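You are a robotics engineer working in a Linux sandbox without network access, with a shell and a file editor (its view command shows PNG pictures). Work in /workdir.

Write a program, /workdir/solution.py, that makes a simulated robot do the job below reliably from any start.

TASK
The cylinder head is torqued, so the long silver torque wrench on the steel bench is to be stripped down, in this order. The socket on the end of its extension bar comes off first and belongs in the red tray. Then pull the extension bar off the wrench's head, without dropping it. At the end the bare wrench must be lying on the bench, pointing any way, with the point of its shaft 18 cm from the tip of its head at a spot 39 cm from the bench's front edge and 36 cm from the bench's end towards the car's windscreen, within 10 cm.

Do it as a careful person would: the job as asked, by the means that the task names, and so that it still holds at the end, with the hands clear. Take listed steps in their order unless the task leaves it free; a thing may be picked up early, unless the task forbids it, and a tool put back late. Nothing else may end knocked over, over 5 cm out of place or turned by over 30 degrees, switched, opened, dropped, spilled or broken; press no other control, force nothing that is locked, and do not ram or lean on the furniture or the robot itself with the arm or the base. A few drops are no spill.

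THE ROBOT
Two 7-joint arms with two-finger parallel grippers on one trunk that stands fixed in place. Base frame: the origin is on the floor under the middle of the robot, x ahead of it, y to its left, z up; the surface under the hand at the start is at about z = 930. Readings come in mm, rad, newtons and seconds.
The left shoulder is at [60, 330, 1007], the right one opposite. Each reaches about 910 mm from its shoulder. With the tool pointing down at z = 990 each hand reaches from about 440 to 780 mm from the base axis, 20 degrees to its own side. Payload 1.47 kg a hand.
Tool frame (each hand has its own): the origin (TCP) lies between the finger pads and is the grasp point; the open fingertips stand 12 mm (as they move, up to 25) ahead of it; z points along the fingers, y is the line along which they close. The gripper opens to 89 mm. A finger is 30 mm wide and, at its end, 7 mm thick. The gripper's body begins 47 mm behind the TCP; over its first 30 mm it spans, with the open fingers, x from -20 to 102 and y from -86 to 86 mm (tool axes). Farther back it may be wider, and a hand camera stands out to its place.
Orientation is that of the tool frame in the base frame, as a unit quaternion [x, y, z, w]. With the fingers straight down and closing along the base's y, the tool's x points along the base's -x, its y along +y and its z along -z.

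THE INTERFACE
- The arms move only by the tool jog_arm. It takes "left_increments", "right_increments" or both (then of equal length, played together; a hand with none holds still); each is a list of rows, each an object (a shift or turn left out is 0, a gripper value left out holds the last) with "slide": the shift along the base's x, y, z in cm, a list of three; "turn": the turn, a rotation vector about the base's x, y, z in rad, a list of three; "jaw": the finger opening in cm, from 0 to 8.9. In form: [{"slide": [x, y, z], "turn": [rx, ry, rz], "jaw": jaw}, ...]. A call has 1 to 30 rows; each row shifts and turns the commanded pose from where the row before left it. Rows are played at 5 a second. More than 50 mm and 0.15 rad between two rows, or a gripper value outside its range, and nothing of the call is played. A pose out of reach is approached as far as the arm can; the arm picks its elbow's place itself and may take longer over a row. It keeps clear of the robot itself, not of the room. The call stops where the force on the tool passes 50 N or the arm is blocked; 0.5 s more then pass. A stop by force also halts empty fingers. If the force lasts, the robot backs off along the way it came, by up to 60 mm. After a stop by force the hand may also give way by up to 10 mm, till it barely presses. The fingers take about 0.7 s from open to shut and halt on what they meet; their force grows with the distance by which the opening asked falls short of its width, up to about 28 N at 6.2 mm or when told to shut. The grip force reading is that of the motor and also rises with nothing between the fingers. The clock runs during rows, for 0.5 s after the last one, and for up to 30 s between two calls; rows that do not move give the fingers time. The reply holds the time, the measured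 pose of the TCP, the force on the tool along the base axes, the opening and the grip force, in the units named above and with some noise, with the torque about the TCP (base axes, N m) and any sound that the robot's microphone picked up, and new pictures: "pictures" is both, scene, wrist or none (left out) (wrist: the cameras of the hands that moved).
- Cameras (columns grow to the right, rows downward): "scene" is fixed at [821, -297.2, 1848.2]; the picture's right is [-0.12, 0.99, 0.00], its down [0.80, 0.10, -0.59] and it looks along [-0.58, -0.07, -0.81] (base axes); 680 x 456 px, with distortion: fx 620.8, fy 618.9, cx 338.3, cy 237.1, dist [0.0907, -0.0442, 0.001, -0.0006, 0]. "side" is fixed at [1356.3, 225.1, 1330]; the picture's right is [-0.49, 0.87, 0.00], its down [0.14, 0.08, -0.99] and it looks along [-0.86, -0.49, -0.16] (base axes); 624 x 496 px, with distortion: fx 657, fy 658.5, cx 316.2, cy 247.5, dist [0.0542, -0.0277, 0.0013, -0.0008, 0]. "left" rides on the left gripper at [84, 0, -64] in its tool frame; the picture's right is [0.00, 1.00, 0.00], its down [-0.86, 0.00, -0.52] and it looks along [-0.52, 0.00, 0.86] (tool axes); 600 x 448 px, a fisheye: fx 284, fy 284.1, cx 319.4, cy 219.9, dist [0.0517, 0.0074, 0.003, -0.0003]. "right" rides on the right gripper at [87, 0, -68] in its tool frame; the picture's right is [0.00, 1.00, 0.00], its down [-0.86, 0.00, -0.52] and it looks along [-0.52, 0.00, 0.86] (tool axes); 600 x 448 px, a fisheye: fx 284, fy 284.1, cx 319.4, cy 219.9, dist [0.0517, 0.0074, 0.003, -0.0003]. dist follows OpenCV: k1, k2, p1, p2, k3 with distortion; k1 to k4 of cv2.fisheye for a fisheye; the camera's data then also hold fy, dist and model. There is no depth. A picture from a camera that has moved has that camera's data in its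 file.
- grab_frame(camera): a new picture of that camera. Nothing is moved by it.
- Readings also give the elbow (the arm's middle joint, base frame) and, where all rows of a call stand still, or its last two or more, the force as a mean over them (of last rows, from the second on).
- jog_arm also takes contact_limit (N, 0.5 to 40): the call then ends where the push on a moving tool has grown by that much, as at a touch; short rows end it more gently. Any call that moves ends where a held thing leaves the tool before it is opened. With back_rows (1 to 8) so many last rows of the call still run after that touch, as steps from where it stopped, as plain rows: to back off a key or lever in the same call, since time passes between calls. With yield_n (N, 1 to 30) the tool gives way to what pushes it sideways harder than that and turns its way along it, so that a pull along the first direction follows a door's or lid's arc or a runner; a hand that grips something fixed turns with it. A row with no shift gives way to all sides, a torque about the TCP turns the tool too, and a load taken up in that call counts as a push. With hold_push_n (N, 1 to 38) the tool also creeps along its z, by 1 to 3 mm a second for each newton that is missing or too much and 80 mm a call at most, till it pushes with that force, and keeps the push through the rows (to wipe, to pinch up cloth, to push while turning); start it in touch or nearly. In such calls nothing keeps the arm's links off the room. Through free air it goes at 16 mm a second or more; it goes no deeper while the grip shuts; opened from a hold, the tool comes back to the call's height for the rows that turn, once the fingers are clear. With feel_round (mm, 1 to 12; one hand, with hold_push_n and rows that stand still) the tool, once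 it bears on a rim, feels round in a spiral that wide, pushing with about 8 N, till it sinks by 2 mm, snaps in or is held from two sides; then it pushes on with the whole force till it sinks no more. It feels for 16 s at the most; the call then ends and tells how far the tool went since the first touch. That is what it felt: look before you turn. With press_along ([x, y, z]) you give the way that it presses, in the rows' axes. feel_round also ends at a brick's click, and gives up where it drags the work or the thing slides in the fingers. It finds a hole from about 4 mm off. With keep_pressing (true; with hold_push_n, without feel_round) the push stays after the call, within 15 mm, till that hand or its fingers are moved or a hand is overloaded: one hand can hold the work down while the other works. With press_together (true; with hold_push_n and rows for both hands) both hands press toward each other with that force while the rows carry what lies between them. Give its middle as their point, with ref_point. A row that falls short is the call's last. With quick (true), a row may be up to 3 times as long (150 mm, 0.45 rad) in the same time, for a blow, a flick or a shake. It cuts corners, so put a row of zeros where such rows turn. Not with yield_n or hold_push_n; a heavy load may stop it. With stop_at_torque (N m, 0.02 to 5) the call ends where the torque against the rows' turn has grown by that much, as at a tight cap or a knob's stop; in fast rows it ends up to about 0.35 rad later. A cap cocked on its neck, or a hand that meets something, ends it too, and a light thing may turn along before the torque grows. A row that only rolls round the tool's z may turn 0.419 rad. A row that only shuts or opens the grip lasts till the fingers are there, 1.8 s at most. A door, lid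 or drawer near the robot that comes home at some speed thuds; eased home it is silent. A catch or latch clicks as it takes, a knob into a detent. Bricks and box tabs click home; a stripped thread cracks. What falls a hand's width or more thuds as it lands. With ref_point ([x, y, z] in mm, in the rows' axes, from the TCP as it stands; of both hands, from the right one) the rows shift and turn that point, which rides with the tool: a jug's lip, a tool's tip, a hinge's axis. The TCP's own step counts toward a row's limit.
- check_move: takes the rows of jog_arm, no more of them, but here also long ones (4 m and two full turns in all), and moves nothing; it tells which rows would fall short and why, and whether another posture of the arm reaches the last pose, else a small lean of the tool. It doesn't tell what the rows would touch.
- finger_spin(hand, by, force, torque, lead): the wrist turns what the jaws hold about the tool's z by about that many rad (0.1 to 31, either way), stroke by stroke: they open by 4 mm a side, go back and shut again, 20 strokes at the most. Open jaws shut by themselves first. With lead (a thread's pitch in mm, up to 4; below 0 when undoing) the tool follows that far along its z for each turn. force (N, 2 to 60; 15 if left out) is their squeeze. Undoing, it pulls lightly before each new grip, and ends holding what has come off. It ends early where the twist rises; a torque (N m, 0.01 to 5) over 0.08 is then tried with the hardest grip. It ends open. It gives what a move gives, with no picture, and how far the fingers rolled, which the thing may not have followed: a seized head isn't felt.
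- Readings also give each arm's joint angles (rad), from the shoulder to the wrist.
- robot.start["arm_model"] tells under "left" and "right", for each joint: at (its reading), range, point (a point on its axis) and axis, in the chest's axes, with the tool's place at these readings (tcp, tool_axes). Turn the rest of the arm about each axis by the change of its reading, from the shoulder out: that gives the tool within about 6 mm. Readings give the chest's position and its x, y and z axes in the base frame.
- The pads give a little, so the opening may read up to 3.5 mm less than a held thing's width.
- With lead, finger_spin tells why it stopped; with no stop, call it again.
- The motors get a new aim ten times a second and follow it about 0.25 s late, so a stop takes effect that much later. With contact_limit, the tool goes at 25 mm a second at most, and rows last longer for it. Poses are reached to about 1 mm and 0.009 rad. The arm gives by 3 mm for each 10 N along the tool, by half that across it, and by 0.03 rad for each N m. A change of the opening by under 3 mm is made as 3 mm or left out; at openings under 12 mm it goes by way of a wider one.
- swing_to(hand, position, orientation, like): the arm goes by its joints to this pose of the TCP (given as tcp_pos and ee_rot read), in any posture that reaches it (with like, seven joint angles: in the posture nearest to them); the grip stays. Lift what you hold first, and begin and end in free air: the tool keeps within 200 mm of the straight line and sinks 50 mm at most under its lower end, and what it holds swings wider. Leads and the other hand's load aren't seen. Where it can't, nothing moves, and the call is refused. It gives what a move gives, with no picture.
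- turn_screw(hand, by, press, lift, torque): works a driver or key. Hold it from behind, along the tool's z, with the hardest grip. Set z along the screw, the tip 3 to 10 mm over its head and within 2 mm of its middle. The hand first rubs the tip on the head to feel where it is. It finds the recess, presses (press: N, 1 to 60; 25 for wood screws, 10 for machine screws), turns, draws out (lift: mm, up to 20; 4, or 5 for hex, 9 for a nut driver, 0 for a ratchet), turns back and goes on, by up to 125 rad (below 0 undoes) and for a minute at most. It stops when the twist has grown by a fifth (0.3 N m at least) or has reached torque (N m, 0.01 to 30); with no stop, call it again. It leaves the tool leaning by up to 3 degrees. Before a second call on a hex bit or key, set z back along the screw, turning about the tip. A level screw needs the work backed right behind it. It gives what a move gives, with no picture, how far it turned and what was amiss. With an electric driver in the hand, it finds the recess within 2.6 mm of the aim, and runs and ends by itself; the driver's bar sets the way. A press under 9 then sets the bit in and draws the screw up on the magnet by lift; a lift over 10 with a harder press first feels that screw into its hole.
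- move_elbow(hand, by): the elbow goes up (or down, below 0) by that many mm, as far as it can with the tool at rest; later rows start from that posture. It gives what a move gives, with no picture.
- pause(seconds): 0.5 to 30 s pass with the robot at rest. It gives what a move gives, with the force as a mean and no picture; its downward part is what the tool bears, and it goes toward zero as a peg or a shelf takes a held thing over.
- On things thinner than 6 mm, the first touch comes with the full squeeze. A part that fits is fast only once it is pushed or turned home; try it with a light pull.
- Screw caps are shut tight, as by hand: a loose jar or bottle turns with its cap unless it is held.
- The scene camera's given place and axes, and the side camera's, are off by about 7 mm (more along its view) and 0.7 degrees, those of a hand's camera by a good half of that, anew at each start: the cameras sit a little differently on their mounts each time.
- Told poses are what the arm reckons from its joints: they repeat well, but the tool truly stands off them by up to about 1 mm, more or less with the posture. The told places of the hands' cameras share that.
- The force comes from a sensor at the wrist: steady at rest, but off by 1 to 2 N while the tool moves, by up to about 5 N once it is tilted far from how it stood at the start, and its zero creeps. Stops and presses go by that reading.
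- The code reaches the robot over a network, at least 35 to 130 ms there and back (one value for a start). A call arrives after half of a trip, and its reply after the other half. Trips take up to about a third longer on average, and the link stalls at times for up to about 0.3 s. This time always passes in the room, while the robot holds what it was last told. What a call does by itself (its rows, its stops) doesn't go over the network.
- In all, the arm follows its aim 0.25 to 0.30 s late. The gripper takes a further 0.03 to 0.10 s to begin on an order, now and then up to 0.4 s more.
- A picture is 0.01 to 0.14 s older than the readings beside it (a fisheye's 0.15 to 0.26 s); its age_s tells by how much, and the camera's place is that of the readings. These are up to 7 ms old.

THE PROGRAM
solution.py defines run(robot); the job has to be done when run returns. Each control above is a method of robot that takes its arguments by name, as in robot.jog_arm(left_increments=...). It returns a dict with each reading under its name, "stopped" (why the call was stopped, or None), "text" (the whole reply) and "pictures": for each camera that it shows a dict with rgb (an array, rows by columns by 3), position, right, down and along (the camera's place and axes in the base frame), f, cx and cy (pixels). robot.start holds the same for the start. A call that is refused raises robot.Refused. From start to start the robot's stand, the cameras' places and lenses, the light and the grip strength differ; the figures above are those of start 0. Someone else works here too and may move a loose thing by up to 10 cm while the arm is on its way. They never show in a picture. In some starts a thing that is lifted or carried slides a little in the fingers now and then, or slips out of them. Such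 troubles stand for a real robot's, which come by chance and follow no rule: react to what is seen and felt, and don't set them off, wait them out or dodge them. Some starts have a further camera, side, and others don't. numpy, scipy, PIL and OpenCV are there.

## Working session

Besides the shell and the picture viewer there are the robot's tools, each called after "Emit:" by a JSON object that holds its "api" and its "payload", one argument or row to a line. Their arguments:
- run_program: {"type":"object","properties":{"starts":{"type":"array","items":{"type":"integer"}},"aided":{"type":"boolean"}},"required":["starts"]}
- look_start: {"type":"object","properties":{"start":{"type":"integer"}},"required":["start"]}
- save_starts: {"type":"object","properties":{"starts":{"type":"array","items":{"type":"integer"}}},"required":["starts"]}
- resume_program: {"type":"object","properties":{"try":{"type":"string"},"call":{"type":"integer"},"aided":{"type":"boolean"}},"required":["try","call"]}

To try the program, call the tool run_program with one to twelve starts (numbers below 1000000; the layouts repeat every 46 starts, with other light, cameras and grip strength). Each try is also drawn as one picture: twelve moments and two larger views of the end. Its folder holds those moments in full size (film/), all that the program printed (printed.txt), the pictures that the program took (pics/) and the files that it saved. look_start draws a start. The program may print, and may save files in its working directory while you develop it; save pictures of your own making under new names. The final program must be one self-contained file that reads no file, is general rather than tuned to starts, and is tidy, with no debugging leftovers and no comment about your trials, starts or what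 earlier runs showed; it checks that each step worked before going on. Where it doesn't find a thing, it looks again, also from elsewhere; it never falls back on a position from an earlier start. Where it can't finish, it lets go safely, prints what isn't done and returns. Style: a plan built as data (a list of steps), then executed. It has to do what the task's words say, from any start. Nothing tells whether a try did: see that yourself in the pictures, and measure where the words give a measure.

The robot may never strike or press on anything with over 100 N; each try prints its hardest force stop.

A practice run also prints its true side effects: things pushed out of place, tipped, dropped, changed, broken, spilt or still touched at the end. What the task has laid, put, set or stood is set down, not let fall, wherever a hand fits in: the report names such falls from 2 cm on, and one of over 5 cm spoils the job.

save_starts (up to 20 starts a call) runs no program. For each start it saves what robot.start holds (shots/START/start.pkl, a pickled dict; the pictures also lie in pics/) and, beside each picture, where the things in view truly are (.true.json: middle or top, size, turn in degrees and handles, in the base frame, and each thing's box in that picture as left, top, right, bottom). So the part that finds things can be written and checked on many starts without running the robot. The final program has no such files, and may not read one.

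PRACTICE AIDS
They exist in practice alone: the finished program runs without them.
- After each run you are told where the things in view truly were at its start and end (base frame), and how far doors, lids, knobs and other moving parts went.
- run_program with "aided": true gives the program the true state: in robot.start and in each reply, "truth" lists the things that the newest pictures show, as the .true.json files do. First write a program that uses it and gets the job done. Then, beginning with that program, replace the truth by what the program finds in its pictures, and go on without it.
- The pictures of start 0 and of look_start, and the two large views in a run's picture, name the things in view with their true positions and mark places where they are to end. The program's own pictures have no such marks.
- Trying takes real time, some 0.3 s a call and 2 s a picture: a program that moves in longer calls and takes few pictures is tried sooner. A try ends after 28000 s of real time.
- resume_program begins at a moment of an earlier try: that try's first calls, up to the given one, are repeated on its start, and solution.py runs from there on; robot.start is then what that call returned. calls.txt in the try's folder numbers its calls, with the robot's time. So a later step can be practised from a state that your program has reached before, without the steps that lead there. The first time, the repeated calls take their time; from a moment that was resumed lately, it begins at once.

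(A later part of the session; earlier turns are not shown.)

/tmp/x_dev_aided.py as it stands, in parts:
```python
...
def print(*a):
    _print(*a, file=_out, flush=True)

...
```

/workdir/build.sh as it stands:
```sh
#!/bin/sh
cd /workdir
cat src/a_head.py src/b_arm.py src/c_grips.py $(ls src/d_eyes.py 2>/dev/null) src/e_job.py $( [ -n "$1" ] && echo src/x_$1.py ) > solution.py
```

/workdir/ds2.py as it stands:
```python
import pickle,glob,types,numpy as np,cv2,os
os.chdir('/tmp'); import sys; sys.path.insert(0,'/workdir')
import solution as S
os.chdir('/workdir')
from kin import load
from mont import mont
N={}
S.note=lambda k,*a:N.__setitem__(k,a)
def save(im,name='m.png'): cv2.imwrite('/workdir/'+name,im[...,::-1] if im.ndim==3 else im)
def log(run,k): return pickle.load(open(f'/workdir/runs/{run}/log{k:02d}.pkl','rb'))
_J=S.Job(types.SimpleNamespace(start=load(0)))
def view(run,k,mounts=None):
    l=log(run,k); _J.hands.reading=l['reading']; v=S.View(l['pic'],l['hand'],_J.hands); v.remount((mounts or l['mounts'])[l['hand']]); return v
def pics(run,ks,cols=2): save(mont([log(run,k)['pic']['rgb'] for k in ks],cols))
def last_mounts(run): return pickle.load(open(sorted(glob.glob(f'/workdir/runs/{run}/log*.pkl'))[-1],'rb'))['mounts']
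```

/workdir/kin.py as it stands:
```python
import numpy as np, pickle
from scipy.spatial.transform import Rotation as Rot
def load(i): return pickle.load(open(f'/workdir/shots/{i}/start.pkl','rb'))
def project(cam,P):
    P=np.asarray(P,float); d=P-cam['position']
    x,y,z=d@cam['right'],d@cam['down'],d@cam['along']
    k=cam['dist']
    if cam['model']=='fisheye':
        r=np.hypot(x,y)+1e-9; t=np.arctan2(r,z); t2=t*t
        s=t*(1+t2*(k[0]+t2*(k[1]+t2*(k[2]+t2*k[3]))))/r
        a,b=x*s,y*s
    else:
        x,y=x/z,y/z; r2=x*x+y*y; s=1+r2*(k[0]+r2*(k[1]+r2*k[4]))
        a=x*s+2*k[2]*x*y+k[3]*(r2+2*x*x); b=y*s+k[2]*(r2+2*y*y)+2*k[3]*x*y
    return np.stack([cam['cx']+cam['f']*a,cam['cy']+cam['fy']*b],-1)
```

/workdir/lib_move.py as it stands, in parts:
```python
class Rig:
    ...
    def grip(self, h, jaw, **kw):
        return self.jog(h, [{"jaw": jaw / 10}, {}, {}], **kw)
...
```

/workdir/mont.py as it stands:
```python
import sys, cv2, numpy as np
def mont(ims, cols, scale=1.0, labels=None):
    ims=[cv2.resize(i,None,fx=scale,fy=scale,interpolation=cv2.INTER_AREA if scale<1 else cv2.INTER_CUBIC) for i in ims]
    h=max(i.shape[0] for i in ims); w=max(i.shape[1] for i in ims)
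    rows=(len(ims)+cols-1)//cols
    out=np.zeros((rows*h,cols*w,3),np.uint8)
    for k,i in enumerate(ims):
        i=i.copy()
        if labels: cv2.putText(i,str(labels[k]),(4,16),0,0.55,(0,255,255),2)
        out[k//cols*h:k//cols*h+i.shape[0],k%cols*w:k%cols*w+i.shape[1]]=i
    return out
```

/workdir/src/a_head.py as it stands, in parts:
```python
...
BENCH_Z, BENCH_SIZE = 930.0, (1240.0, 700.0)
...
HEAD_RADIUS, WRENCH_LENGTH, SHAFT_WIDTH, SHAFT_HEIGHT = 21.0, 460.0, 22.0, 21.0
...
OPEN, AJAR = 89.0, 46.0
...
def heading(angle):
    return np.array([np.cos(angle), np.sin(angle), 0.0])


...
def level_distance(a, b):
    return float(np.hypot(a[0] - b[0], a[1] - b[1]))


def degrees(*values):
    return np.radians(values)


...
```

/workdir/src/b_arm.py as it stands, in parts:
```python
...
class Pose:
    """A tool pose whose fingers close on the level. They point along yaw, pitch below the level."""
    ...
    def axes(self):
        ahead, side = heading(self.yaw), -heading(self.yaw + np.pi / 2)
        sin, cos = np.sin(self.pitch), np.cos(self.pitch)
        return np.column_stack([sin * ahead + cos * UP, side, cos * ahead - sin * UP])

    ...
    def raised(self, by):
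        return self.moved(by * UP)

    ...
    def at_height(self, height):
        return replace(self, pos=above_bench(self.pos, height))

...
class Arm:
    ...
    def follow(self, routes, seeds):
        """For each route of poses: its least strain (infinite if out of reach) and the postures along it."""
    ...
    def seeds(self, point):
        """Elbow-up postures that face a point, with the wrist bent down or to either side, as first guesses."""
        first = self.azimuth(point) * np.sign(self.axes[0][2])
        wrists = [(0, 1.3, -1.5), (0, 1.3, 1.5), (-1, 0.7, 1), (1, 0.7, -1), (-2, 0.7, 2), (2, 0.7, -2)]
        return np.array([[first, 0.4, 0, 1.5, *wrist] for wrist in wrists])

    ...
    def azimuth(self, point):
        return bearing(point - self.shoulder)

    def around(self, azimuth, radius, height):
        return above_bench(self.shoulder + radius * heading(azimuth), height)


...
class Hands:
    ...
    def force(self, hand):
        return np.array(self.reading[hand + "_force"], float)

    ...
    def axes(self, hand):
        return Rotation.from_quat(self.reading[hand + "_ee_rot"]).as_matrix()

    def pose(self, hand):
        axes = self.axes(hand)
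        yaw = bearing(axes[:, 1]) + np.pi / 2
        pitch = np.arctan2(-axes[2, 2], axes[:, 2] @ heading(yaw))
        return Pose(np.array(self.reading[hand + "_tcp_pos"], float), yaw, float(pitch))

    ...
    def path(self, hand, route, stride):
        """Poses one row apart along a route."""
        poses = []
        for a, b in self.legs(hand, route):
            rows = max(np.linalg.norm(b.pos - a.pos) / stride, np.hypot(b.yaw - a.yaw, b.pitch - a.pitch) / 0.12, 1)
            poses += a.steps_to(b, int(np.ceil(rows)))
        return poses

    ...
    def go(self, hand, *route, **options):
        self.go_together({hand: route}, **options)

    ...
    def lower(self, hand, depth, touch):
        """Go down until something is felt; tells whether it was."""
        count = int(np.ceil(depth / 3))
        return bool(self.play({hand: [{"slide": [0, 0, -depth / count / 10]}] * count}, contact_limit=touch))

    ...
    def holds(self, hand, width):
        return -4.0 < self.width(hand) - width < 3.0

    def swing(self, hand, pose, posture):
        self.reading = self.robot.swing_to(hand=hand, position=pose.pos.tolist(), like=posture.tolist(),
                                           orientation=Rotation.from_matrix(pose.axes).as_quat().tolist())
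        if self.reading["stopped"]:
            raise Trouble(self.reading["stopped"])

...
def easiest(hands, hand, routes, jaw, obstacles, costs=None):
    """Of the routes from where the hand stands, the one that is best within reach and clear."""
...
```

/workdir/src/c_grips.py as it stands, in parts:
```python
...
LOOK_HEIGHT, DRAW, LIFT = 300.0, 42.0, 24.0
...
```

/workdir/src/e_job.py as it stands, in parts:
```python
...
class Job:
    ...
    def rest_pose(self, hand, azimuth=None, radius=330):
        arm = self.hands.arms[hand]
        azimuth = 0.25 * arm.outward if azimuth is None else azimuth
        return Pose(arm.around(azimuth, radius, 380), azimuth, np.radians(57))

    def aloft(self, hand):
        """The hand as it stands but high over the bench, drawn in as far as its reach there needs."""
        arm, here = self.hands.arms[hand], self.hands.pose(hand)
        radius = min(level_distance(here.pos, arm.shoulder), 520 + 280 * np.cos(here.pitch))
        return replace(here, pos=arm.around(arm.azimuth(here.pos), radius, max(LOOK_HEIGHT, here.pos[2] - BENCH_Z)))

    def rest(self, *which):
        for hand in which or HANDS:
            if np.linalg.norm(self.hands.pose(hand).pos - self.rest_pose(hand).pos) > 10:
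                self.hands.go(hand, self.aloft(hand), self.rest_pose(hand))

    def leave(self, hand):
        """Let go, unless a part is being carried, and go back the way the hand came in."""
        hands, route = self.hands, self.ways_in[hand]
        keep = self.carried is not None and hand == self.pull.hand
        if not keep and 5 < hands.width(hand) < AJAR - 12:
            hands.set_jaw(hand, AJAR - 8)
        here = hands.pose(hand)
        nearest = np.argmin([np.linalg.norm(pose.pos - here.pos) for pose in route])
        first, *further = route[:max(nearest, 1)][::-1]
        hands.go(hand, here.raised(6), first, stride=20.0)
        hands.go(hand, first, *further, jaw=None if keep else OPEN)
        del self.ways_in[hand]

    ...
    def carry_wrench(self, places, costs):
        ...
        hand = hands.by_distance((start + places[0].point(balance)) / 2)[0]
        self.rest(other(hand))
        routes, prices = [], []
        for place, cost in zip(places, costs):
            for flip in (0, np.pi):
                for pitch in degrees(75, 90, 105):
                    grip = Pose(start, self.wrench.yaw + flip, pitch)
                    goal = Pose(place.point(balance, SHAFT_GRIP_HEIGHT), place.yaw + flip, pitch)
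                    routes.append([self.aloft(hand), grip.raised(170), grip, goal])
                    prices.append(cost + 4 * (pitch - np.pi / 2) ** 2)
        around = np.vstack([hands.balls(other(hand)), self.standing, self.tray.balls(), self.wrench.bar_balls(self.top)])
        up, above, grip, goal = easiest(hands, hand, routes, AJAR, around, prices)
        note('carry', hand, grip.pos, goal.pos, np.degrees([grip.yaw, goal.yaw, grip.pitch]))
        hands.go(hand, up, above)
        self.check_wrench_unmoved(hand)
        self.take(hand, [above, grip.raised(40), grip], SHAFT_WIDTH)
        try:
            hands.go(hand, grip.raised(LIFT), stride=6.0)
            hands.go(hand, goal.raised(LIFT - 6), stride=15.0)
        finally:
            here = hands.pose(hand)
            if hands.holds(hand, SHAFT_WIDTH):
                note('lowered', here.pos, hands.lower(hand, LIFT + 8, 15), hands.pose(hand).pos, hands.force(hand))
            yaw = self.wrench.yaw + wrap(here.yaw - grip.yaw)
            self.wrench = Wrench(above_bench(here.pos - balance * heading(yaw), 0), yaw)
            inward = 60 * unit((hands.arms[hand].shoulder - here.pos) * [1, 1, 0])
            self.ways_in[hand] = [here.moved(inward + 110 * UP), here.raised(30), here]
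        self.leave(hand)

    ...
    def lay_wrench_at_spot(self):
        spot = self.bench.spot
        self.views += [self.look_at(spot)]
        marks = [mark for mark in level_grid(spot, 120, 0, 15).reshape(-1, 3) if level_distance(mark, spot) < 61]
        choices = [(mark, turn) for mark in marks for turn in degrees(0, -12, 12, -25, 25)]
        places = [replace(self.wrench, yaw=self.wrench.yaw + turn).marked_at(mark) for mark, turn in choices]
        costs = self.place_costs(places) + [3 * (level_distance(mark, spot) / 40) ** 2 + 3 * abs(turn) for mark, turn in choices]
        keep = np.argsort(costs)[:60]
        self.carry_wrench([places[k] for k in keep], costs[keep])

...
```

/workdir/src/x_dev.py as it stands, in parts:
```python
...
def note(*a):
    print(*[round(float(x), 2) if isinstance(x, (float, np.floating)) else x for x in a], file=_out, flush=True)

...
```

View /workdir/m.png

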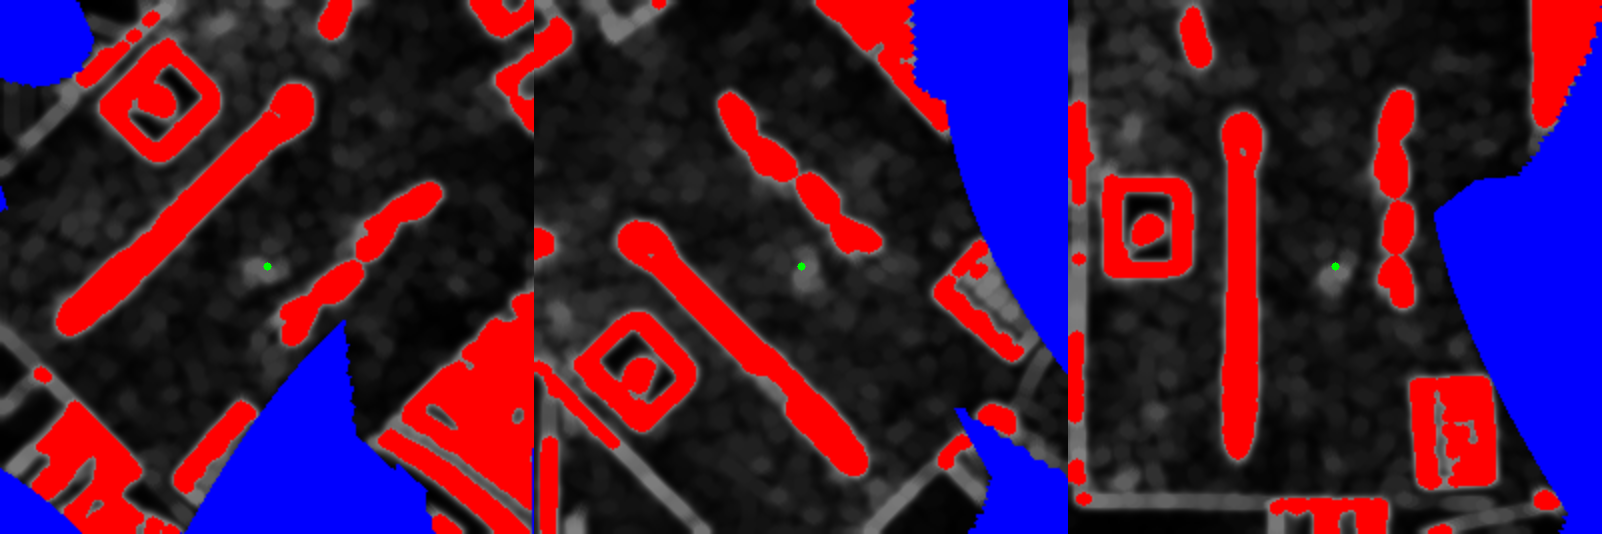

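Emit:
{"api": "run_program", "payload": {
  "starts": [103,104,105,1006,2007,30008,400009,51234,777,98765,3141,271828]
}}

```text
start 103: the program ran to its end; ended at 251 s after 135 calls; force stops 0; side effects: none; picture: runs/012_start103/film.png
truly, at the start (base frame, mm): extension bar middle [601.0, 49.0, 1024.0], turned -90.0 degrees; socket middle [602.0, 49.0, 1091.0], turned -90.0 degrees; red tray middle [465.0, -90.0, 941.0], turned -90.0 degrees; torque wrench middle [600.0, -105.0, 956.0], turned -90.0 degrees; steel bench middle top [750.0, -150.0, 930.0], turned -90.0 degrees; torque wrench grip middle [600.0, -346.0, 947.0], turned to 360.0 degrees (shut 0.0, open 2448.0)
truly, at the end (base frame, mm): extension bar middle [664.0, 171.0, 992.0], turned -78.0 degrees; socket middle [465.0, -87.0, 953.0], turned -91.0 degrees; red tray middle [465.0, -90.0, 941.0], turned -90.0 degrees; torque wrench middle [737.0, -150.0, 956.0], turned -90.0 degrees; steel bench middle top [750.0, -150.0, 930.0], turned -90.0 degrees; cam bearing cap middle [842.0, -175.0, 941.0], turned -73.0 degrees; torque wrench grip middle [738.0, -391.0, 947.0], turned to 360.0 degrees (shut 0.0, open 2448.0); cam bearing cap middle [845.0, -90.0, 941.0], turned -94.0 degrees; cam bearing cap middle [834.0, -5.0, 941.0], turned -81.0 degrees; cam bearing cap middle [843.0, 80.0, 941.0], turned -104.0 degrees; bolt order sheet middle [930.0, -400.0, 930.0], its own corners [[872.0, -329.0, 930.0], [883.0, -478.0, 930.0], [988.0, -471.0, 930.0], [977.0, -322.0, 930.0]], 100% lying open
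truly, parts that move: torque wrench grip turns from 0 (shut) to 2448 (open) degrees: 360 at the start, 360 to 360 on the way, 360 at the end
lay_wrench_at_spot: the right hand did not get where it was sent
study_wrench: the right hand did not get where it was sent
study_wrench: the right hand did not get where it was sent
study_wrench: the right hand did not get where it was sent
study_wrench: the right hand did not get where it was sent
rest: the right hand did not get where it was sent
Not done: lay the wrench at its spot; look the work over and take the hands clear

start 104: the program ran to its end; ended at 265 s after 136 calls; force stops 0; side effects: none; picture: runs/012_start104/film.png
truly, at the start (base frame, mm): extension bar middle [425.0, -426.0, 1024.0], turned -135.0 degrees; socket middle [425.0, -427.0, 1091.0], turned -135.0 degrees; red tray middle [230.0, -428.0, 941.0], turned -135.0 degrees; torque wrench middle [315.0, -534.0, 956.0], turned -135.0 degrees; steel bench middle top [389.0, -672.0, 930.0], turned -135.0 degrees
truly, at the end (base frame, mm): extension bar middle [485.0, -309.0, 992.0], turned -117.0 degrees; socket middle [231.0, -428.0, 953.0], turned -135.0 degrees; red tray middle [230.0, -428.0, 941.0], turned -135.0 degrees; torque wrench middle [409.0, -674.0, 956.0], turned -135.0 degrees; steel bench middle top [389.0, -672.0, 930.0], turned -135.0 degrees
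truly, parts that move: torque wrench grip turns from 0 (shut) to 2448 (open) degrees: 360 at the start, 360 to 360 on the way, 360 at the end
Done.

start 105: the program ran to its end; ended at 252 s after 136 calls; force stops 0; side effects: none; picture: runs/012_start105/film.png
truly, at the start (base frame, mm): extension bar middle [355.0, 495.0, 1024.0], turned -45.0 degrees; socket middle [356.0, 496.0, 1091.0], turned -45.0 degrees; red tray middle [355.0, 306.0, 941.0], turned -47.0 degrees; torque wrench middle [463.0, 386.0, 956.0], turned -45.0 degrees; steel bench middle top [601.0, 460.0, 930.0], turned -45.0 degrees
truly, at the end (base frame, mm): extension bar middle [238.0, 438.0, 992.0], turned -45.0 degrees; socket middle [358.0, 305.0, 953.0], turned -46.0 degrees; red tray middle [355.0, 306.0, 941.0], turned -47.0 degrees; torque wrench middle [595.0, 456.0, 956.0], turned -57.0 degrees; steel bench middle top [601.0, 460.0, 930.0], turned -45.0 degrees
truly, parts that move: torque wrench grip turns from 0 (shut) to 2448 (open) degrees: 360 at the start, 360 to 360.1 on the way, 360.1 at the end
Done.

start 1006: the program ran to its end; ended at 233 s after 125 calls; force stops 0; side effects: none; picture: runs/012_start1006/film.png
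truly, at the start (base frame, mm): extension bar middle [601.0, 49.0, 1024.0], turned -90.0 degrees; socket middle [602.0, 49.0, 1091.0], turned -90.0 degrees; red tray middle [465.0, -90.0, 941.0], turned -90.0 degrees; torque wrench middle [600.0, -105.0, 956.0], turned -90.0 degrees; steel bench middle top [750.0, -150.0, 930.0], turned -90.0 degrees; torque wrench grip middle [600.0, -346.0, 947.0], turned to 360.0 degrees (shut 0.0, open 2448.0)
truly, at the end (base frame, mm): extension bar middle [666.0, 170.0, 992.0], turned -78.0 degrees; socket middle [463.0, -88.0, 953.0], turned -91.0 degrees; red tray middle [465.0, -90.0, 941.0], turned -90.0 degrees; torque wrench middle [739.0, -155.0, 955.0], turned -91.0 degrees; steel bench middle top [750.0, -150.0, 930.0], turned -90.0 degrees; cam bearing cap middle [842.0, -175.0, 941.0], turned -73.0 degrees; torque wrench grip middle [735.0, -396.0, 946.0], turned to 360.0 degrees (shut 0.0, open 2448.0); cam bearing cap middle [845.0, -90.0, 941.0], turned -94.0 degrees; cam bearing cap middle [834.0, -5.0, 941.0], turned -81.0 degrees; cam bearing cap middle [843.0, 80.0, 941.0], turned -104.0 degrees; bolt order sheet middle [930.0, -400.0, 930.0], its own corners [[872.0, -329.0, 930.0], [883.0, -478.0, 930.0], [988.0, -471.0, 930.0], [977.0, -322.0, 930.0]], 100% lying open
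truly, parts that move: torque wrench grip turns from 0 (shut) to 2448 (open) degrees: 360 at the start, 360 to 360 on the way, 360 at the end
study_wrench: the right hand has no clear way there
study_wrench: the right hand has no clear way there
study_wrench: the right hand has no clear way there
study_wrench: the right hand has no clear way there
study_wrench: the right hand has no clear way there
rest: the right hand did not get where it was sent
Not done: lay the wrench at its spot; look the work over and take the hands clear

start 2007: the program ran to its end; ended at 234 s after 131 calls; force stops 0; side effects: none; picture: runs/012_start2007/film.png
truly, at the start (base frame, mm): extension bar middle [601.0, 49.0, 1024.0], turned -90.0 degrees; socket middle [602.0, 49.0, 1091.0], turned -90.0 degrees; red tray middle [465.0, -90.0, 941.0], turned -90.0 degrees; torque wrench middle [600.0, -105.0, 956.0], turned -90.0 degrees; steel bench middle top [750.0, -150.0, 930.0], turned -90.0 degrees; torque wrench grip middle [600.0, -346.0, 947.0], turned to 360.0 degrees (shut 0.0, open 2448.0)
truly, at the end (base frame, mm): extension bar middle [663.0, 169.0, 992.0], turned -78.0 degrees; socket middle [465.0, -90.0, 953.0], turned -91.0 degrees; red tray middle [465.0, -90.0, 941.0], turned -90.0 degrees; torque wrench middle [737.0, -150.0, 955.0], turned -91.0 degrees; steel bench middle top [750.0, -150.0, 930.0], turned -90.0 degrees; cam bearing cap middle [842.0, -175.0, 941.0], turned -73.0 degrees; torque wrench grip middle [731.0, -391.0, 947.0], turned to 360.0 degrees (shut 0.0, open 2448.0); cam bearing cap middle [845.0, -90.0, 941.0], turned -94.0 degrees; cam bearing cap middle [834.0, -5.0, 941.0], turned -81.0 degrees; cam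 bearing cap middle [843.0, 80.0, 941.0], turned -104.0 degrees; bolt order sheet middle [930.0, -400.0, 930.0], its own corners [[872.0, -329.0, 930.0], [883.0, -479.0, 930.0], [988.0, -471.0, 930.0], [977.0, -322.0, 930.0]], 100% lying open
truly, parts that move: torque wrench grip turns from 0 (shut) to 2448 (open) degrees: 360 at the start, 360 to 360 on the way, 360 at the end
study_wrench: the right hand did not get where it was sent
study_wrench: the right hand did not get where it was sent
study_wrench: the right hand did not get where it was sent
study_wrench: the right hand did not get where it was sent
study_wrench: the right hand did not get where it was sent
rest: the right hand did not get where it was sent
Not done: lay the wrench at its spot; look the work over and take the hands clear

start 30008: the program ran to its end; ended at 246 s after 134 calls; force stops 0; side effects: none; picture: runs/012_start30008/film.png
truly, at the start (base frame, mm): extension bar middle [355.0, 495.0, 1024.0], turned -45.0 degrees; socket middle [356.0, 496.0, 1091.0], turned -45.0 degrees; red tray middle [358.0, 302.0, 941.0], turned -45.0 degrees; torque wrench middle [463.0, 386.0, 956.0], turned -45.0 degrees; steel bench middle top [601.0, 460.0, 930.0], turned -45.0 degrees
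truly, at the end (base frame, mm): extension bar middle [238.0, 438.0, 992.0], turned -44.0 degrees; socket middle [358.0, 301.0, 953.0], turned -45.0 degrees; red tray middle [358.0, 302.0, 941.0], turned -45.0 degrees; torque wrench middle [597.0, 460.0, 956.0], turned -57.0 degrees; steel bench middle top [601.0, 460.0, 930.0], turned -45.0 degrees
truly, parts that move: torque wrench grip turns from 0 (shut) to 2448 (open) degrees: 360 at the start, 360 to 360.1 on the way, 360.1 at the end
Done.

start 400009: the program ran to its end; ended at 241 s after 131 calls; force stops 0; side effects: none; picture: runs/012_start400009/film.png
truly, at the start (base frame, mm): extension bar middle [601.0, 49.0, 1024.0], turned -90.0 degrees; socket middle [602.0, 49.0, 1091.0], turned -90.0 degrees; red tray middle [465.0, -90.0, 941.0], turned -90.0 degrees; torque wrench middle [600.0, -105.0, 956.0], turned -90.0 degrees; steel bench middle top [750.0, -150.0, 930.0], turned -90.0 degrees; torque wrench grip middle [600.0, -346.0, 947.0], turned to 360.0 degrees (shut 0.0, open 2448.0)
truly, at the end (base frame, mm): extension bar middle [664.0, 171.0, 992.0], turned -78.0 degrees; socket middle [465.0, -92.0, 953.0], turned -92.0 degrees; red tray middle [465.0, -90.0, 941.0], turned -90.0 degrees; torque wrench middle [731.0, -141.0, 956.0], turned -91.0 degrees; steel bench middle top [750.0, -150.0, 930.0], turned -90.0 degrees; torque wrench grip middle [727.0, -382.0, 947.0], turned to 360.0 degrees (shut 0.0, open 2448.0); cam bearing cap middle [842.0, -175.0, 941.0], turned -73.0 degrees; cam bearing cap middle [845.0, -90.0, 941.0], turned -94.0 degrees; cam bearing cap middle [834.0, -5.0, 941.0], turned -81.0 degrees; cam bearing cap middle [843.0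, 80.0, 941.0], turned -104.0 degrees; bolt order sheet middle [930.0, -400.0, 930.0], its own corners [[872.0, -329.0, 930.0], [883.0, -479.0, 930.0], [988.0, -471.0, 930.0], [977.0, -322.0, 930.0]], 100% lying open
truly, parts that move: torque wrench grip turns from 0 (shut) to 2448 (open) degrees: 360 at the start, 360 to 360 on the way, 360 at the end
study_wrench: the right hand did not get where it was sent
study_wrench: the right hand did not get where it was sent
study_wrench: the right hand did not get where it was sent
study_wrench: the right hand did not get where it was sent
study_wrench: the right hand did not get where it was sent
rest: the right hand did not get where it was sent
Not done: lay the wrench at its spot; look the work over and take the hands clear

start 51234: the program ran to its end; ended at 230 s after 131 calls; force stops 0; side effects: none; picture: runs/012_start51234/film.png
truly, at the start (base frame, mm): extension bar middle [601.0, 49.0, 1024.0], turned -90.0 degrees; socket middle [602.0, 49.0, 1091.0], turned -90.0 degrees; red tray middle [465.0, -90.0, 941.0], turned -90.0 degrees; torque wrench middle [600.0, -105.0, 956.0], turned -90.0 degrees; steel bench middle top [750.0, -150.0, 930.0], turned -90.0 degrees
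truly, at the end (base frame, mm): extension bar middle [666.0, 171.0, 992.0], turned -78.0 degrees; socket middle [465.0, -90.0, 953.0], turned -91.0 degrees; red tray middle [465.0, -90.0, 941.0], turned -90.0 degrees; torque wrench middle [733.0, -148.0, 956.0], turned -90.0 degrees; steel bench middle top [750.0, -150.0, 930.0], turned -90.0 degrees; cam bearing cap middle [842.0, -175.0, 941.0], turned -73.0 degrees; torque wrench grip middle [732.0, -389.0, 947.0], turned to 360.1 degrees (shut 0.0, open 2448.0); cam bearing cap middle [845.0, -90.0, 941.0], turned -94.0 degrees; cam bearing cap middle [834.0, -5.0, 941.0], turned -81.0 degrees; cam bearing cap middle [843.0, 80.0, 941.0], turned -104.0 degrees; bolt order sheet middle [930.0, -400.0, 930.0], its own corners [[872.0, -329.0, 930.0], [883.0, -479.0, 930.0], [988.0, -471.0, 930.0], [977.0, -322.0, 930.0]], 100% lying open
truly, parts that move: torque wrench grip turns from 0 (shut) to 2448 (open) degrees: 360 at the start, 360 to 360.1 on the way, 360.1 at the end
study_wrench: the right hand did not get where it was sent
study_wrench: the right hand did not get where it was sent
study_wrench: the right hand did not get where it was sent
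study_wrench: the right hand did not get where it was sent
study_wrench: the right hand did not get where it was sent
rest: the right hand did not get where it was sent
Not done: lay the wrench at its spot; look the work over and take the hands clear

start 777: the program ran to its end; ended at 226 s after 131 calls; force stops 0; side effects: none; picture: runs/012_start777/film.png
truly, at the start (base frame, mm): extension bar middle [601.0, 49.0, 1024.0], turned -90.0 degrees; socket middle [602.0, 49.0, 1091.0], turned -90.0 degrees; red tray middle [465.0, -90.0, 941.0], turned -90.0 degrees; torque wrench middle [600.0, -105.0, 956.0], turned -90.0 degrees; steel bench middle top [750.0, -150.0, 930.0], turned -90.0 degrees
truly, at the end (base frame, mm): extension bar middle [664.0, 170.0, 992.0], turned -78.0 degrees; socket middle [465.0, -93.0, 953.0], turned -92.0 degrees; red tray middle [465.0, -90.0, 941.0], turned -90.0 degrees; torque wrench middle [739.0, -142.0, 956.0], turned -90.0 degrees; steel bench middle top [750.0, -150.0, 930.0], turned -90.0 degrees; cam bearing cap middle [842.0, -175.0, 941.0], turned -73.0 degrees; torque wrench grip middle [735.0, -383.0, 946.0], turned to 360.0 degrees (shut 0.0, open 2448.0); cam bearing cap middle [845.0, -90.0, 941.0], turned -94.0 degrees; cam bearing cap middle [834.0, -5.0, 941.0], turned -81.0 degrees; cam bearing cap middle [843.0, 80.0, 941.0], turned -104.0 degrees; bolt order sheet middle [930.0, -400.0, 930.0], its own corners [[872.0, -329.0, 930.0], [883.0, -479.0, 930.0], [988.0, -471.0, 930.0], [977.0, -322.0, 930.0]], 100% lying open
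truly, parts that move: torque wrench grip turns from 0 (shut) to 2448 (open) degrees: 360 at the start, 360 to 360 on the way, 360 at the end
study_wrench: the right hand did not get where it was sent
study_wrench: the right hand did not get where it was sent
study_wrench: the right hand did not get where it was sent
study_wrench: the right hand did not get where it was sent
study_wrench: the right hand did not get where it was sent
rest: the right hand did not get where it was sent
Not done: lay the wrench at its spot; look the work over and take the hands clear

start 98765: the program ran to its end; ended at 254 s after 133 calls; force stops 0; side effects: none; picture: runs/012_start98765/film.png
truly, at the start (base frame, mm): extension bar middle [425.0, -426.0, 1024.0], turned -135.0 degrees; socket middle [425.0, -427.0, 1091.0], turned -135.0 degrees; red tray middle [230.0, -428.0, 941.0], turned -135.0 degrees; torque wrench middle [315.0, -534.0, 956.0], turned -135.0 degrees; steel bench middle top [389.0, -672.0, 930.0], turned -135.0 degrees
truly, at the end (base frame, mm): extension bar middle [367.0, -307.0, 992.0], turned -116.0 degrees; socket middle [229.0, -426.0, 953.0], turned -135.0 degrees; red tray middle [230.0, -428.0, 941.0], turned -135.0 degrees; torque wrench middle [389.0, -668.0, 956.0], turned -123.0 degrees; steel bench middle top [389.0, -672.0, 930.0], turned -135.0 degrees
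truly, parts that move: torque wrench grip turns from 0 (shut) to 2448 (open) degrees: 360 at the start, 360 to 360 on the way, 360 at the end
Done.

start 3141: the program ran to its end; ended at 248 s after 136 calls; force stops 0; side effects: none; picture: runs/012_start3141/film.png
truly, at the start (base frame, mm): extension bar middle [355.0, 495.0, 1024.0], turned -45.0 degrees; socket middle [356.0, 496.0, 1091.0], turned -45.0 degrees; red tray middle [358.0, 302.0, 941.0], turned -45.0 degrees; torque wrench middle [463.0, 386.0, 956.0], turned -45.0 degrees; steel bench middle top [601.0, 460.0, 930.0], turned -45.0 degrees
truly, at the end (base frame, mm): extension bar middle [235.0, 437.0, 992.0], turned -43.0 degrees; socket middle [359.0, 299.0, 953.0], turned -45.0 degrees; red tray middle [358.0, 302.0, 941.0], turned -45.0 degrees; torque wrench middle [588.0, 458.0, 956.0], turned -57.0 degrees; steel bench middle top [601.0, 460.0, 930.0], turned -45.0 degrees
truly, parts that move: torque wrench grip turns from 0 (shut) to 2448 (open) degrees: 360 at the start, 360 to 360 on the way, 360 at the end
Done.

start 271828: the program ran to its end; ended at 245 s after 131 calls; force stops 0; side effects: none; picture: runs/012_start271828/film.png
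truly, at the start (base frame, mm): extension bar middle [601.0, 49.0, 1024.0], turned -90.0 degrees; socket middle [602.0, 49.0, 1091.0], turned -90.0 degrees; red tray middle [465.0, -90.0, 941.0], turned -90.0 degrees; torque wrench middle [600.0, -105.0, 956.0], turned -90.0 degrees; steel bench middle top [750.0, -150.0, 930.0], turned -90.0 degrees
truly, at the end (base frame, mm): extension bar middle [665.0, 169.0, 992.0], turned -78.0 degrees; socket middle [464.0, -88.0, 953.0], turned -91.0 degrees; red tray middle [465.0, -90.0, 941.0], turned -90.0 degrees; torque wrench middle [738.0, -144.0, 956.0], turned -91.0 degrees; steel bench middle top [750.0, -150.0, 930.0], turned -90.0 degrees; cam bearing cap middle [842.0, -175.0, 941.0], turned -73.0 degrees; torque wrench grip middle [734.0, -385.0, 947.0], turned to 360.0 degrees (shut 0.0, open 2448.0); cam bearing cap middle [845.0, -90.0, 941.0], turned -94.0 degrees; cam bearing cap middle [834.0, -5.0, 941.0], turned -81.0 degrees; cam bearing cap middle [843.0, 80.0, 941.0], turned -104.0 degrees; bolt order sheet middle [930.0, -400.0, 930.0], its own corners [[872.0, -329.0, 930.0], [883.0, -478.0, 930.0], [988.0, -471.0, 930.0], [977.0, -322.0, 930.0]], 100% lying open
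truly, parts that move: torque wrench grip turns from 0 (shut) to 2448 (open) degrees: 360 at the start, 360 to 360 on the way, 360 at the end
study_wrench: the right hand did not get where it was sent
study_wrench: the right hand did not get where it was sent
study_wrench: the right hand did not get where it was sent
study_wrench: the right hand did not get where it was sent
study_wrench: the right hand did not get where it was sent
rest: the right hand did not get where it was sent
Not done: lay the wrench at its spot; look the work over and take the hands clear
```

```bash
cd /workdir && for r in 103 1006 2007; do grep -v "  pic" runs/012_start$r/dev.txt | sed -n '/^carry/,$p' | head -12 | cut -c1-330; echo; done; cat > /tmp/t.py <<'E'
import sys; sys.path.insert(0,'/workdir')
from ds2 import *
import ds2
H=ds2._J.hands; arm=H.arms['right']
for pitch in (0,25,50,60,75,90,105,115):
  out=[]
  for h in (30,140,200,300,380):
    for rel in (0,90):
        rs=np.arange(350,950,10)
        routes=[[S.Pose(arm.around(0.2,r,h),0.2+np.radians(rel),np.radians(pitch))] for r in rs]
        st,_=arm.follow(routes,arm.seeds(routes[0][0].pos))
        ok=rs[st<1.0]; ok2=rs[np.isfinite(st)]
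        out.append(f"{ok.max() if len(ok) else 0}/{ok2.max() if len(ok2) else 0}")
    out.append('|')
  print(pitch,' '.join(out))
E
python /tmp/t.py
```

```text
carry right [ 603.45 -134.49  959.  ] [ 737.03 -183.    959.  ] [450.06 450.06  75.  ]
unmoved 2.83
took 21.2 [2.4 0.2 1.2]
   REPLY 238 ["stopped in row 11 (right hand): the force on the tool changed by as much as was asked; the commanded pose now lies on the row's line, as far along as the tool got"] {'right': (array([ 736.4, -183.7,  960.6]), 21.2)}
lowered [ 736.7 -183.3  977.3] True [ 736.4 -183.7  960.6] [ 0.2  0.  -6.5]
   REPLY 243 ['right hand out of reach, approached as far as the arm can: row 1 (row 1: the arm is stretched; short by 5.0 mm and 0.0 rad)'] {'right': (array([ 734.8, -183.4, 1005.7]), 88.8)}
-- 243 back_off
-- 246 study_wrench
   REPLY 247 ['right hand out of reach, approached as far as the arm can: row 2 (row 2: the arm is stretched; short by 10.0 mm and 0.0 rad)'] {'right': (array([ 661.3, -199.8, 1150. ]), 88.8)}
-- 247 back_off
-- 247 study_wrench
   REPLY 248 ['right hand out of reach, approached as far as the arm can: row 1 (row 1: the arm is stretched; short by 26.0 mm and 0.0 rad)'] {'right': (array([ 659.1, -200.4, 1151.3]), 88.8)}

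carry right [ 603.2  -138.94  959.  ] [ 730.77 -189.    959.  ] [449.55 449.55  75.  ]
unmoved 2.92
took 21.1 [0.7 0.7 0.3]
   REPLY 224 ["stopped in row 11 (right hand): the force on the tool changed by as much as was asked; the commanded pose now lies on the row's line, as far along as the tool got"] {'right': (array([ 731.3, -190. ,  960.9]), 21.1)}
lowered [ 731.6 -189.2  977.5] True [ 731.3 -190.   960.9] [-0.3 -0.2 -7.5]
-- 230 study_wrench
-- 230 back_off
-- 230 study_wrench
-- 230 back_off
-- 230 study_wrench
-- 230 back_off
-- 230 study_wrench

carry right [ 600.9  -137.95  959.  ] [ 724.68 -183.    959.  ] [449.38 449.38  75.  ]
unmoved 3.81
took 21.1 [2.5 1.1 0.3]
   REPLY 223 ["stopped in row 11 (right hand): the force on the tool changed by as much as was asked; the commanded pose now lies on the row's line, as far along as the tool got"] {'right': (array([ 724.4, -183.5,  960.3]), 21.1)}
lowered [ 724.8 -183.5  977.6] True [ 724.4 -183.5  960.3] [-0.2  0.  -7.1]
-- 228 study_wrench
   REPLY 230 ['right hand out of reach, approached as far as the arm can: row 3 (row 3: the arm is stretched; short by 33.0 mm and 0.0 rad)'] {'right': (array([ 652.2, -199.5, 1160.5]), 88.9)}
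-- 230 back_off
-- 230 study_wrench
   REPLY 230 ['right hand out of reach, approached as far as the arm can: row 1 (row 1: the arm is stretched; short by 33.0 mm and 0.0 rad)'] {'right': (array([ 651.1, -200.1, 1162.2]), 88.9)}
-- 230 back_off
-- 230 study_wrench

0 0/890 0/670 | 0/890 650/670 | 0/890 640/660 | 830/880 610/640 | 830/850 580/600 |
25 840/900 660/680 | 880/890 640/660 | 870/880 620/640 | 830/850 570/590 | 790/810 510/540 |
50 840/860 670/690 | 820/830 630/650 | 790/810 600/620 | 740/750 530/550 | 670/690 440/470 |
60 810/820 670/690 | 770/790 630/650 | 750/760 600/610 | 680/700 520/540 | 600/630 420/450 |
75 750/760 680/690 | 700/720 630/640 | 670/690 590/610 | 590/610 510/530 | 500/520 400/430 |
90 680/690 680/690 | 630/640 630/640 | 590/610 590/610 | 500/520 500/520 | 390/420 390/420 |
105 610/620 680/690 | 550/570 630/640 | 520/530 590/610 | 420/440 510/530 | 0/0 400/430 |
115 560/580 670/690 | 510/530 630/650 | 470/490 590/610 | 380/400 510/530 | 0/0 410/440 |
```

```bash
cd /workdir && python - <<'E'
p='src/e_job.py'; s=open(p).read()
s=s.replace('''        radius = min(level_distance(here.pos, arm.shoulder), 520 + 280 * np.cos(here.pitch))
        return replace(here, pos=arm.around(arm.azimuth(here.pos), radius, max(LOOK_HEIGHT, here.pos[2] - BENCH_Z)))
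''','''        azimuth = arm.azimuth(here.pos)
        radius = min(level_distance(here.pos, arm.shoulder), 480 + 290 * here.axes[:, 2] @ heading(azimuth))
        return replace(here, pos=arm.around(azimuth, radius, max(LOOK_HEIGHT, here.pos[2] - BENCH_Z)))
''')
s=s.replace('''                self.hands.go(hand, self.aloft(hand), self.rest_pose(hand))
''','''                self.hands.go(hand, self.aloft(hand))
                self.hands.swing(hand, self.rest_pose(hand))
''')
s=s.replace("hands.go(hand, first, *further, jaw=None if keep else OPEN)","hands.go(hand, *further or [first], jaw=None if keep else OPEN)")
s=s.replace("routes.append([self.aloft(hand), grip.raised(170), grip, goal])","routes.append([self.aloft(hand), grip.raised(170), grip, goal.raised(40)])")
s=s.replace("up, above, grip, goal = easiest(hands, hand, routes, AJAR, around, prices)","up, above, grip, over = easiest(hands, hand, routes, AJAR, around, prices)")
s=s.replace("note('carry', hand, grip.pos, goal.pos, np.degrees([grip.yaw, goal.yaw, grip.pitch]))","note('carry', hand, grip.pos, over.pos, np.degrees([grip.yaw, over.yaw, grip.pitch]))")
s=s.replace("hands.go(hand, goal.raised(LIFT - 6), stride=15.0)","hands.go(hand, over.at_height(hands.pose(hand).pos[2] - BENCH_Z), stride=15.0)")
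s=s.replace("[3 * (level_distance(mark, spot) / 40) ** 2 + 3 * abs(turn)","[2 * (level_distance(mark, spot) / 50) ** 2 + 3 * abs(turn)")
s=s.replace('''            here = hands.pose(hand)
            if hands.holds(hand, SHAFT_WIDTH):
                note('lowered', here.pos, hands.lower(hand, LIFT + 8, 15), hands.pose(hand).pos, hands.force(hand))
''','''            if hands.holds(hand, SHAFT_WIDTH):
                hands.lower(hand, LIFT + 8, 17)
            here = hands.pose(hand)
            note('lowered', here.pos, hands.force(hand))
''')
open(p,'w').write(s)
p='src/b_arm.py'; s=open(p).read()
s=s.replace('''    def swing(self, hand, pose, posture):
''','''    def swing(self, hand, pose, posture=None):
        if posture is None:
            posture = self.arms[hand].follow([[pose]], self.arms[hand].seeds(pose.pos))[1][0, 0]
''')
open(p,'w').write(s)
E
./build.sh dev; grep -h "^set down" runs/01[12]_*/dev.txt | awk '{print $(NF-1)}' | tr '\n' ' '; echo; grep -h "^pulled" runs/01[12]_*/dev.txt | awk '{print $5"/"$6}' | tr '\n' ' '; echo; for k in bench tray shaft wrench unmoved socket; do echo $k $(grep -h "^$k " runs/012_*/dev.txt | awk '{print $2}' | sort -n | sed -n '1p;2p;$p'); done; cat > /tmp/t.py <<'E'
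import sys; sys.path.insert(0,'/workdir')
from ds2 import *
import ds2
J=ds2._J
for h in S.HANDS:
    a=J.hands.arms[h]; p=J.rest_pose(h); print(a.follow([[p]],a.seeds(p.pos)))
print(log('012_start104',0)['reading']['left_joint angles'],log('012_start104',0)['reading']['right_joint angles'])
E
python /tmp/t.py
```

```text
] ] ] ] ] ] ] ] ] ] ] ] ] ] ] ] ] ] ] ] ] ] ] ] ] ] ] ] ] ] 
21.6/22.8 22.7/16.0 19.4/23.2 19.6/16.4 20.6/23.2 22.1/16.4 20.5/23.2 21.5/16.0 24.8/23.1 22.3/16.4 21.0/23.2 20.9/16.3 19.8/23.2 20.6/16.4 20.5/23.1 23.0/16.5 21.7/23.1 25.0/16.1 19.8/23.0 21.0/16.6 19.7/23.1 23.6/16.5 21.6/23.3 21.6/15.9 20.8/23.2 23.0/16.0 22.2/23.2 23.4/16.0 20.3/23.2 21.1/16.4 
bench 1.2 1.25 2.0
tray 1.62 1.63 1.74
shaft 0.82 0.83 1.15
wrench 0.37 0.4 0.53
unmoved 0.5 0.5 3.81
socket 0.64 0.65 0.71
(array([0.]), array([[[-0.16, -0.7 , -0.04,  1.85, -0.06,  1.42,  0.05]]]))
(array([0.]), array([[[-0.34, -0.7 ,  0.04,  1.85,  0.06,  1.42, -0.05]]]))
[-0.188, -0.709, 0.077, 1.852, 0.115, 1.421, -0.101] [-0.003, -0.705, 0.003, 1.857, 0.0, 1.417, -0.002]
```

```bash
cd /workdir && grep -h "^set down" runs/01[12]_*/dev.txt | sed 's/.*\[//; s/\].*//' | awk '{print $3}' | tr '\n' ' '; cat > summ2.py <<'E'
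import sys,glob,re,os
for d in sorted(glob.glob(f'/workdir/runs/{sys.argv[1]}_*'),key=os.path.getmtime):
    t=open(d+'/dev.txt').read() if os.path.exists(d+'/dev.txt') else ''
    g=lambda k:[l[len(k):].strip() for l in t.split('\n') if l.startswith(k)]
    print(d.split('_')[-1],'|',open(d+'/printed.txt').read().strip().replace('\n',' // ')[:400],'| peak',[p.split()[3] for p in g('pulled')],'down',[re.findall(r'(-?[\d.]+)\s*\]',p)[0] for p in g('set down')],'off',g('off spot')[-1:], 'short',t.count('out of reach'))
E
ls runs/012_start104 | head -50 | tr '\n' ' '
```

```text
0. -1.2 -0.3 -0.4 -0.4 0.1 0.8 -1. 0.9 0.4 1.6 0.1 0.5 0.2 -0.5 -0.2 -0.1 -0.3 0.2 -0.2 -0.1 -0.3 0.1 -0.4 -0.6 -0.4 -1.2 -0.6 0.8 0.1 calls.txt dev.txt film film.png log00.pkl log01.pkl log02.pkl log03.pkl log04.pkl log05.pkl log06.pkl log07.pkl log08.pkl log09.pkl log10.pkl log11.pkl log12.pkl log13.pkl log14.pkl log15.pkl log16.pkl log17.pkl log18.pkl log19.pkl log20.pkl log21.pkl log22.pkl log23.pkl log24.pkl log25.pkl log26.pkl pics printed.txt solution.py 
```

Emit:
{"api": "run_program", "payload": {
  "starts": [106,107,108,109,110,111]
}}

```text
start 106: the program ran to its end; ended at 255 s after 148 calls; force stops 0; side effects: none; picture: runs/013_start106/film.png
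truly, at the start (base frame, mm): extension bar middle [601.0, 49.0, 1024.0], turned -90.0 degrees; socket middle [602.0, 49.0, 1091.0], turned -90.0 degrees; red tray middle [465.0, -90.0, 941.0], turned -90.0 degrees; torque wrench middle [600.0, -105.0, 956.0], turned -90.0 degrees; steel bench middle top [750.0, -150.0, 930.0], turned -90.0 degrees; old head bolt middle [712.0, 568.0, 943.0], turned -90.0 degrees; old head bolt middle [712.0, 628.0, 943.0], turned -90.0 degrees; old head bolt middle [712.0, 508.0, 943.0], turned -90.0 degrees; steel tray middle [710.0, 570.0, 944.0], turned -90.0 degrees; old head bolt middle [708.0, 602.0, 943.0], turned 90.0 degrees; old head bolt middle [708.0, 542.0, 943.0], turned 90.0 degrees
truly, at the end (base frame, mm): extension bar middle [666.0, 172.0, 992.0], turned -78.0 degrees; socket middle [466.0, -91.0, 953.0], turned -91.0 degrees; red tray middle [465.0, -90.0, 941.0], turned -90.0 degrees; torque wrench middle [722.0, -150.0, 956.0], turned -91.0 degrees; steel bench middle top [750.0, -150.0, 930.0], turned -90.0 degrees
truly, parts that move: torque wrench grip turns from 0 (shut) to 2448 (open) degrees: 360 at the start, 360 to 360.1 on the way, 360.1 at the end
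Done.

start 107: the program ran to its end; ended at 260 s after 138 calls; force stops 0; side effects: none; picture: runs/013_start107/film.png
truly, at the start (base frame, mm): extension bar middle [425.0, -426.0, 1024.0], turned -135.0 degrees; socket middle [425.0, -427.0, 1091.0], turned -135.0 degrees; red tray middle [230.0, -428.0, 941.0], turned -135.0 degrees; torque wrench middle [315.0, -534.0, 956.0], turned -135.0 degrees; steel bench middle top [389.0, -672.0, 930.0], turned -135.0 degrees; cam bearing cap middle [551.0, -629.0, 941.0], turned -126.0 degrees; cam bearing cap middle [499.0, -696.0, 941.0], turned -139.0 degrees; cam bearing cap middle [617.0, -575.0, 941.0], turned -149.0 degrees; cam bearing cap middle [436.0, -754.0, 941.0], turned -118.0 degrees; torque wrench grip middle [145.0, -704.0, 947.0], turned to 360.0 degrees (shut 0.0, open 2448.0)
truly, at the end (base frame, mm): extension bar middle [367.0, -308.0, 992.0], turned -116.0 degrees; socket middle [224.0, -426.0, 953.0], turned -135.0 degrees; red tray middle [230.0, -428.0, 941.0], turned -135.0 degrees; torque wrench middle [405.0, -682.0, 956.0], turned -135.0 degrees; steel bench middle top [389.0, -672.0, 930.0], turned -135.0 degrees
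truly, parts that move: torque wrench grip turns from 0 (shut) to 2448 (open) degrees: 360 at the start, 360 to 360 on the way, 360 at the end
Done.

start 108: the program ran to its end; ended at 245 s after 139 calls; force stops 0; side effects: none; picture: runs/013_start108/film.png
truly, at the start (base frame, mm): extension bar middle [355.0, 495.0, 1024.0], turned -45.0 degrees; socket middle [356.0, 496.0, 1091.0], turned -45.0 degrees; red tray middle [355.0, 306.0, 941.0], turned -47.0 degrees; torque wrench middle [463.0, 386.0, 956.0], turned -45.0 degrees; steel bench middle top [601.0, 460.0, 930.0], turned -45.0 degrees
truly, at the end (base frame, mm): extension bar middle [238.0, 437.0, 992.0], turned -44.0 degrees; socket middle [356.0, 307.0, 953.0], turned -46.0 degrees; red tray middle [355.0, 306.0, 941.0], turned -47.0 degrees; torque wrench middle [583.0, 465.0, 956.0], turned -33.0 degrees; steel bench middle top [601.0, 460.0, 930.0], turned -45.0 degrees
truly, parts that move: torque wrench grip turns from 0 (shut) to 2448 (open) degrees: 360 at the start, 360 to 360 on the way, 360 at the end
Done.

start 109: the program ran to its end; ended at 257 s after 144 calls; force stops 0; side effects: none; picture: runs/013_start109/film.png
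truly, at the start (base frame, mm): extension bar middle [601.0, 49.0, 1024.0], turned -90.0 degrees; socket middle [602.0, 49.0, 1091.0], turned -90.0 degrees; red tray middle [465.0, -90.0, 941.0], turned -90.0 degrees; torque wrench middle [600.0, -105.0, 956.0], turned -90.0 degrees; steel bench middle top [750.0, -150.0, 930.0], turned -90.0 degrees; torque wrench grip middle [600.0, -346.0, 947.0], turned to 360.0 degrees (shut 0.0, open 2448.0)
truly, at the end (base frame, mm): extension bar middle [664.0, 168.0, 992.0], turned -80.0 degrees; socket middle [466.0, -92.0, 953.0], turned -92.0 degrees; red tray middle [465.0, -90.0, 941.0], turned -90.0 degrees; torque wrench middle [751.0, -167.0, 955.0], turned -103.0 degrees; steel bench middle top [750.0, -150.0, 930.0], turned -90.0 degrees
truly, parts that move: torque wrench grip turns from 0 (shut) to 2448 (open) degrees: 360 at the start, 360 to 360 on the way, 360 at the end
Done.

start 110: the program ran to its end; ended at 373 s after 233 calls; force stops 0; side effects: none; picture: runs/013_start110/film.png
truly, at the start (base frame, mm): extension bar middle [425.0, -426.0, 1024.0], turned -135.0 degrees; socket middle [425.0, -427.0, 1091.0], turned -135.0 degrees; red tray middle [230.0, -428.0, 941.0], turned -135.0 degrees; torque wrench middle [315.0, -534.0, 956.0], turned -135.0 degrees; steel bench middle top [389.0, -672.0, 930.0], turned -135.0 degrees
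truly, at the end (base frame, mm): extension bar middle [367.0, -308.0, 992.0], turned -116.0 degrees; socket middle [229.0, -428.0, 953.0], turned -135.0 degrees; red tray middle [230.0, -428.0, 941.0], turned -135.0 degrees; torque wrench middle [412.0, -668.0, 956.0], turned -135.0 degrees; steel bench middle top [389.0, -672.0, 930.0], turned -135.0 degrees
truly, parts that move: torque wrench grip turns from 0 (shut) to 2448 (open) degrees: 360 at the start, 360 to 360 on the way, 360 at the end
survey: the bench, the tray and the wrench were not all found
survey: the bench, the tray and the wrench were not all found
Done.

start 111: the program ran to its end; ended at 256 s after 138 calls; force stops 0; side effects: none; picture: runs/013_start111/film.png
truly, at the start (base frame, mm): extension bar middle [355.0, 495.0, 1024.0], turned -45.0 degrees; socket middle [356.0, 496.0, 1091.0], turned -45.0 degrees; red tray middle [355.0, 306.0, 941.0], turned -48.0 degrees; torque wrench middle [463.0, 386.0, 956.0], turned -45.0 degrees; steel bench middle top [601.0, 460.0, 930.0], turned -45.0 degrees
truly, at the end (base frame, mm): extension bar middle [235.0, 436.0, 992.0], turned -44.0 degrees; socket middle [353.0, 304.0, 953.0], turned -45.0 degrees; red tray middle [355.0, 306.0, 941.0], turned -48.0 degrees; torque wrench middle [599.0, 495.0, 956.0], turned -44.0 degrees; steel bench middle top [601.0, 460.0, 930.0], turned -45.0 degrees
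truly, parts that move: torque wrench grip turns from 0 (shut) to 2448 (open) degrees: 360 at the start, 360 to 360.1 on the way, 360.1 at the end
Done.
```

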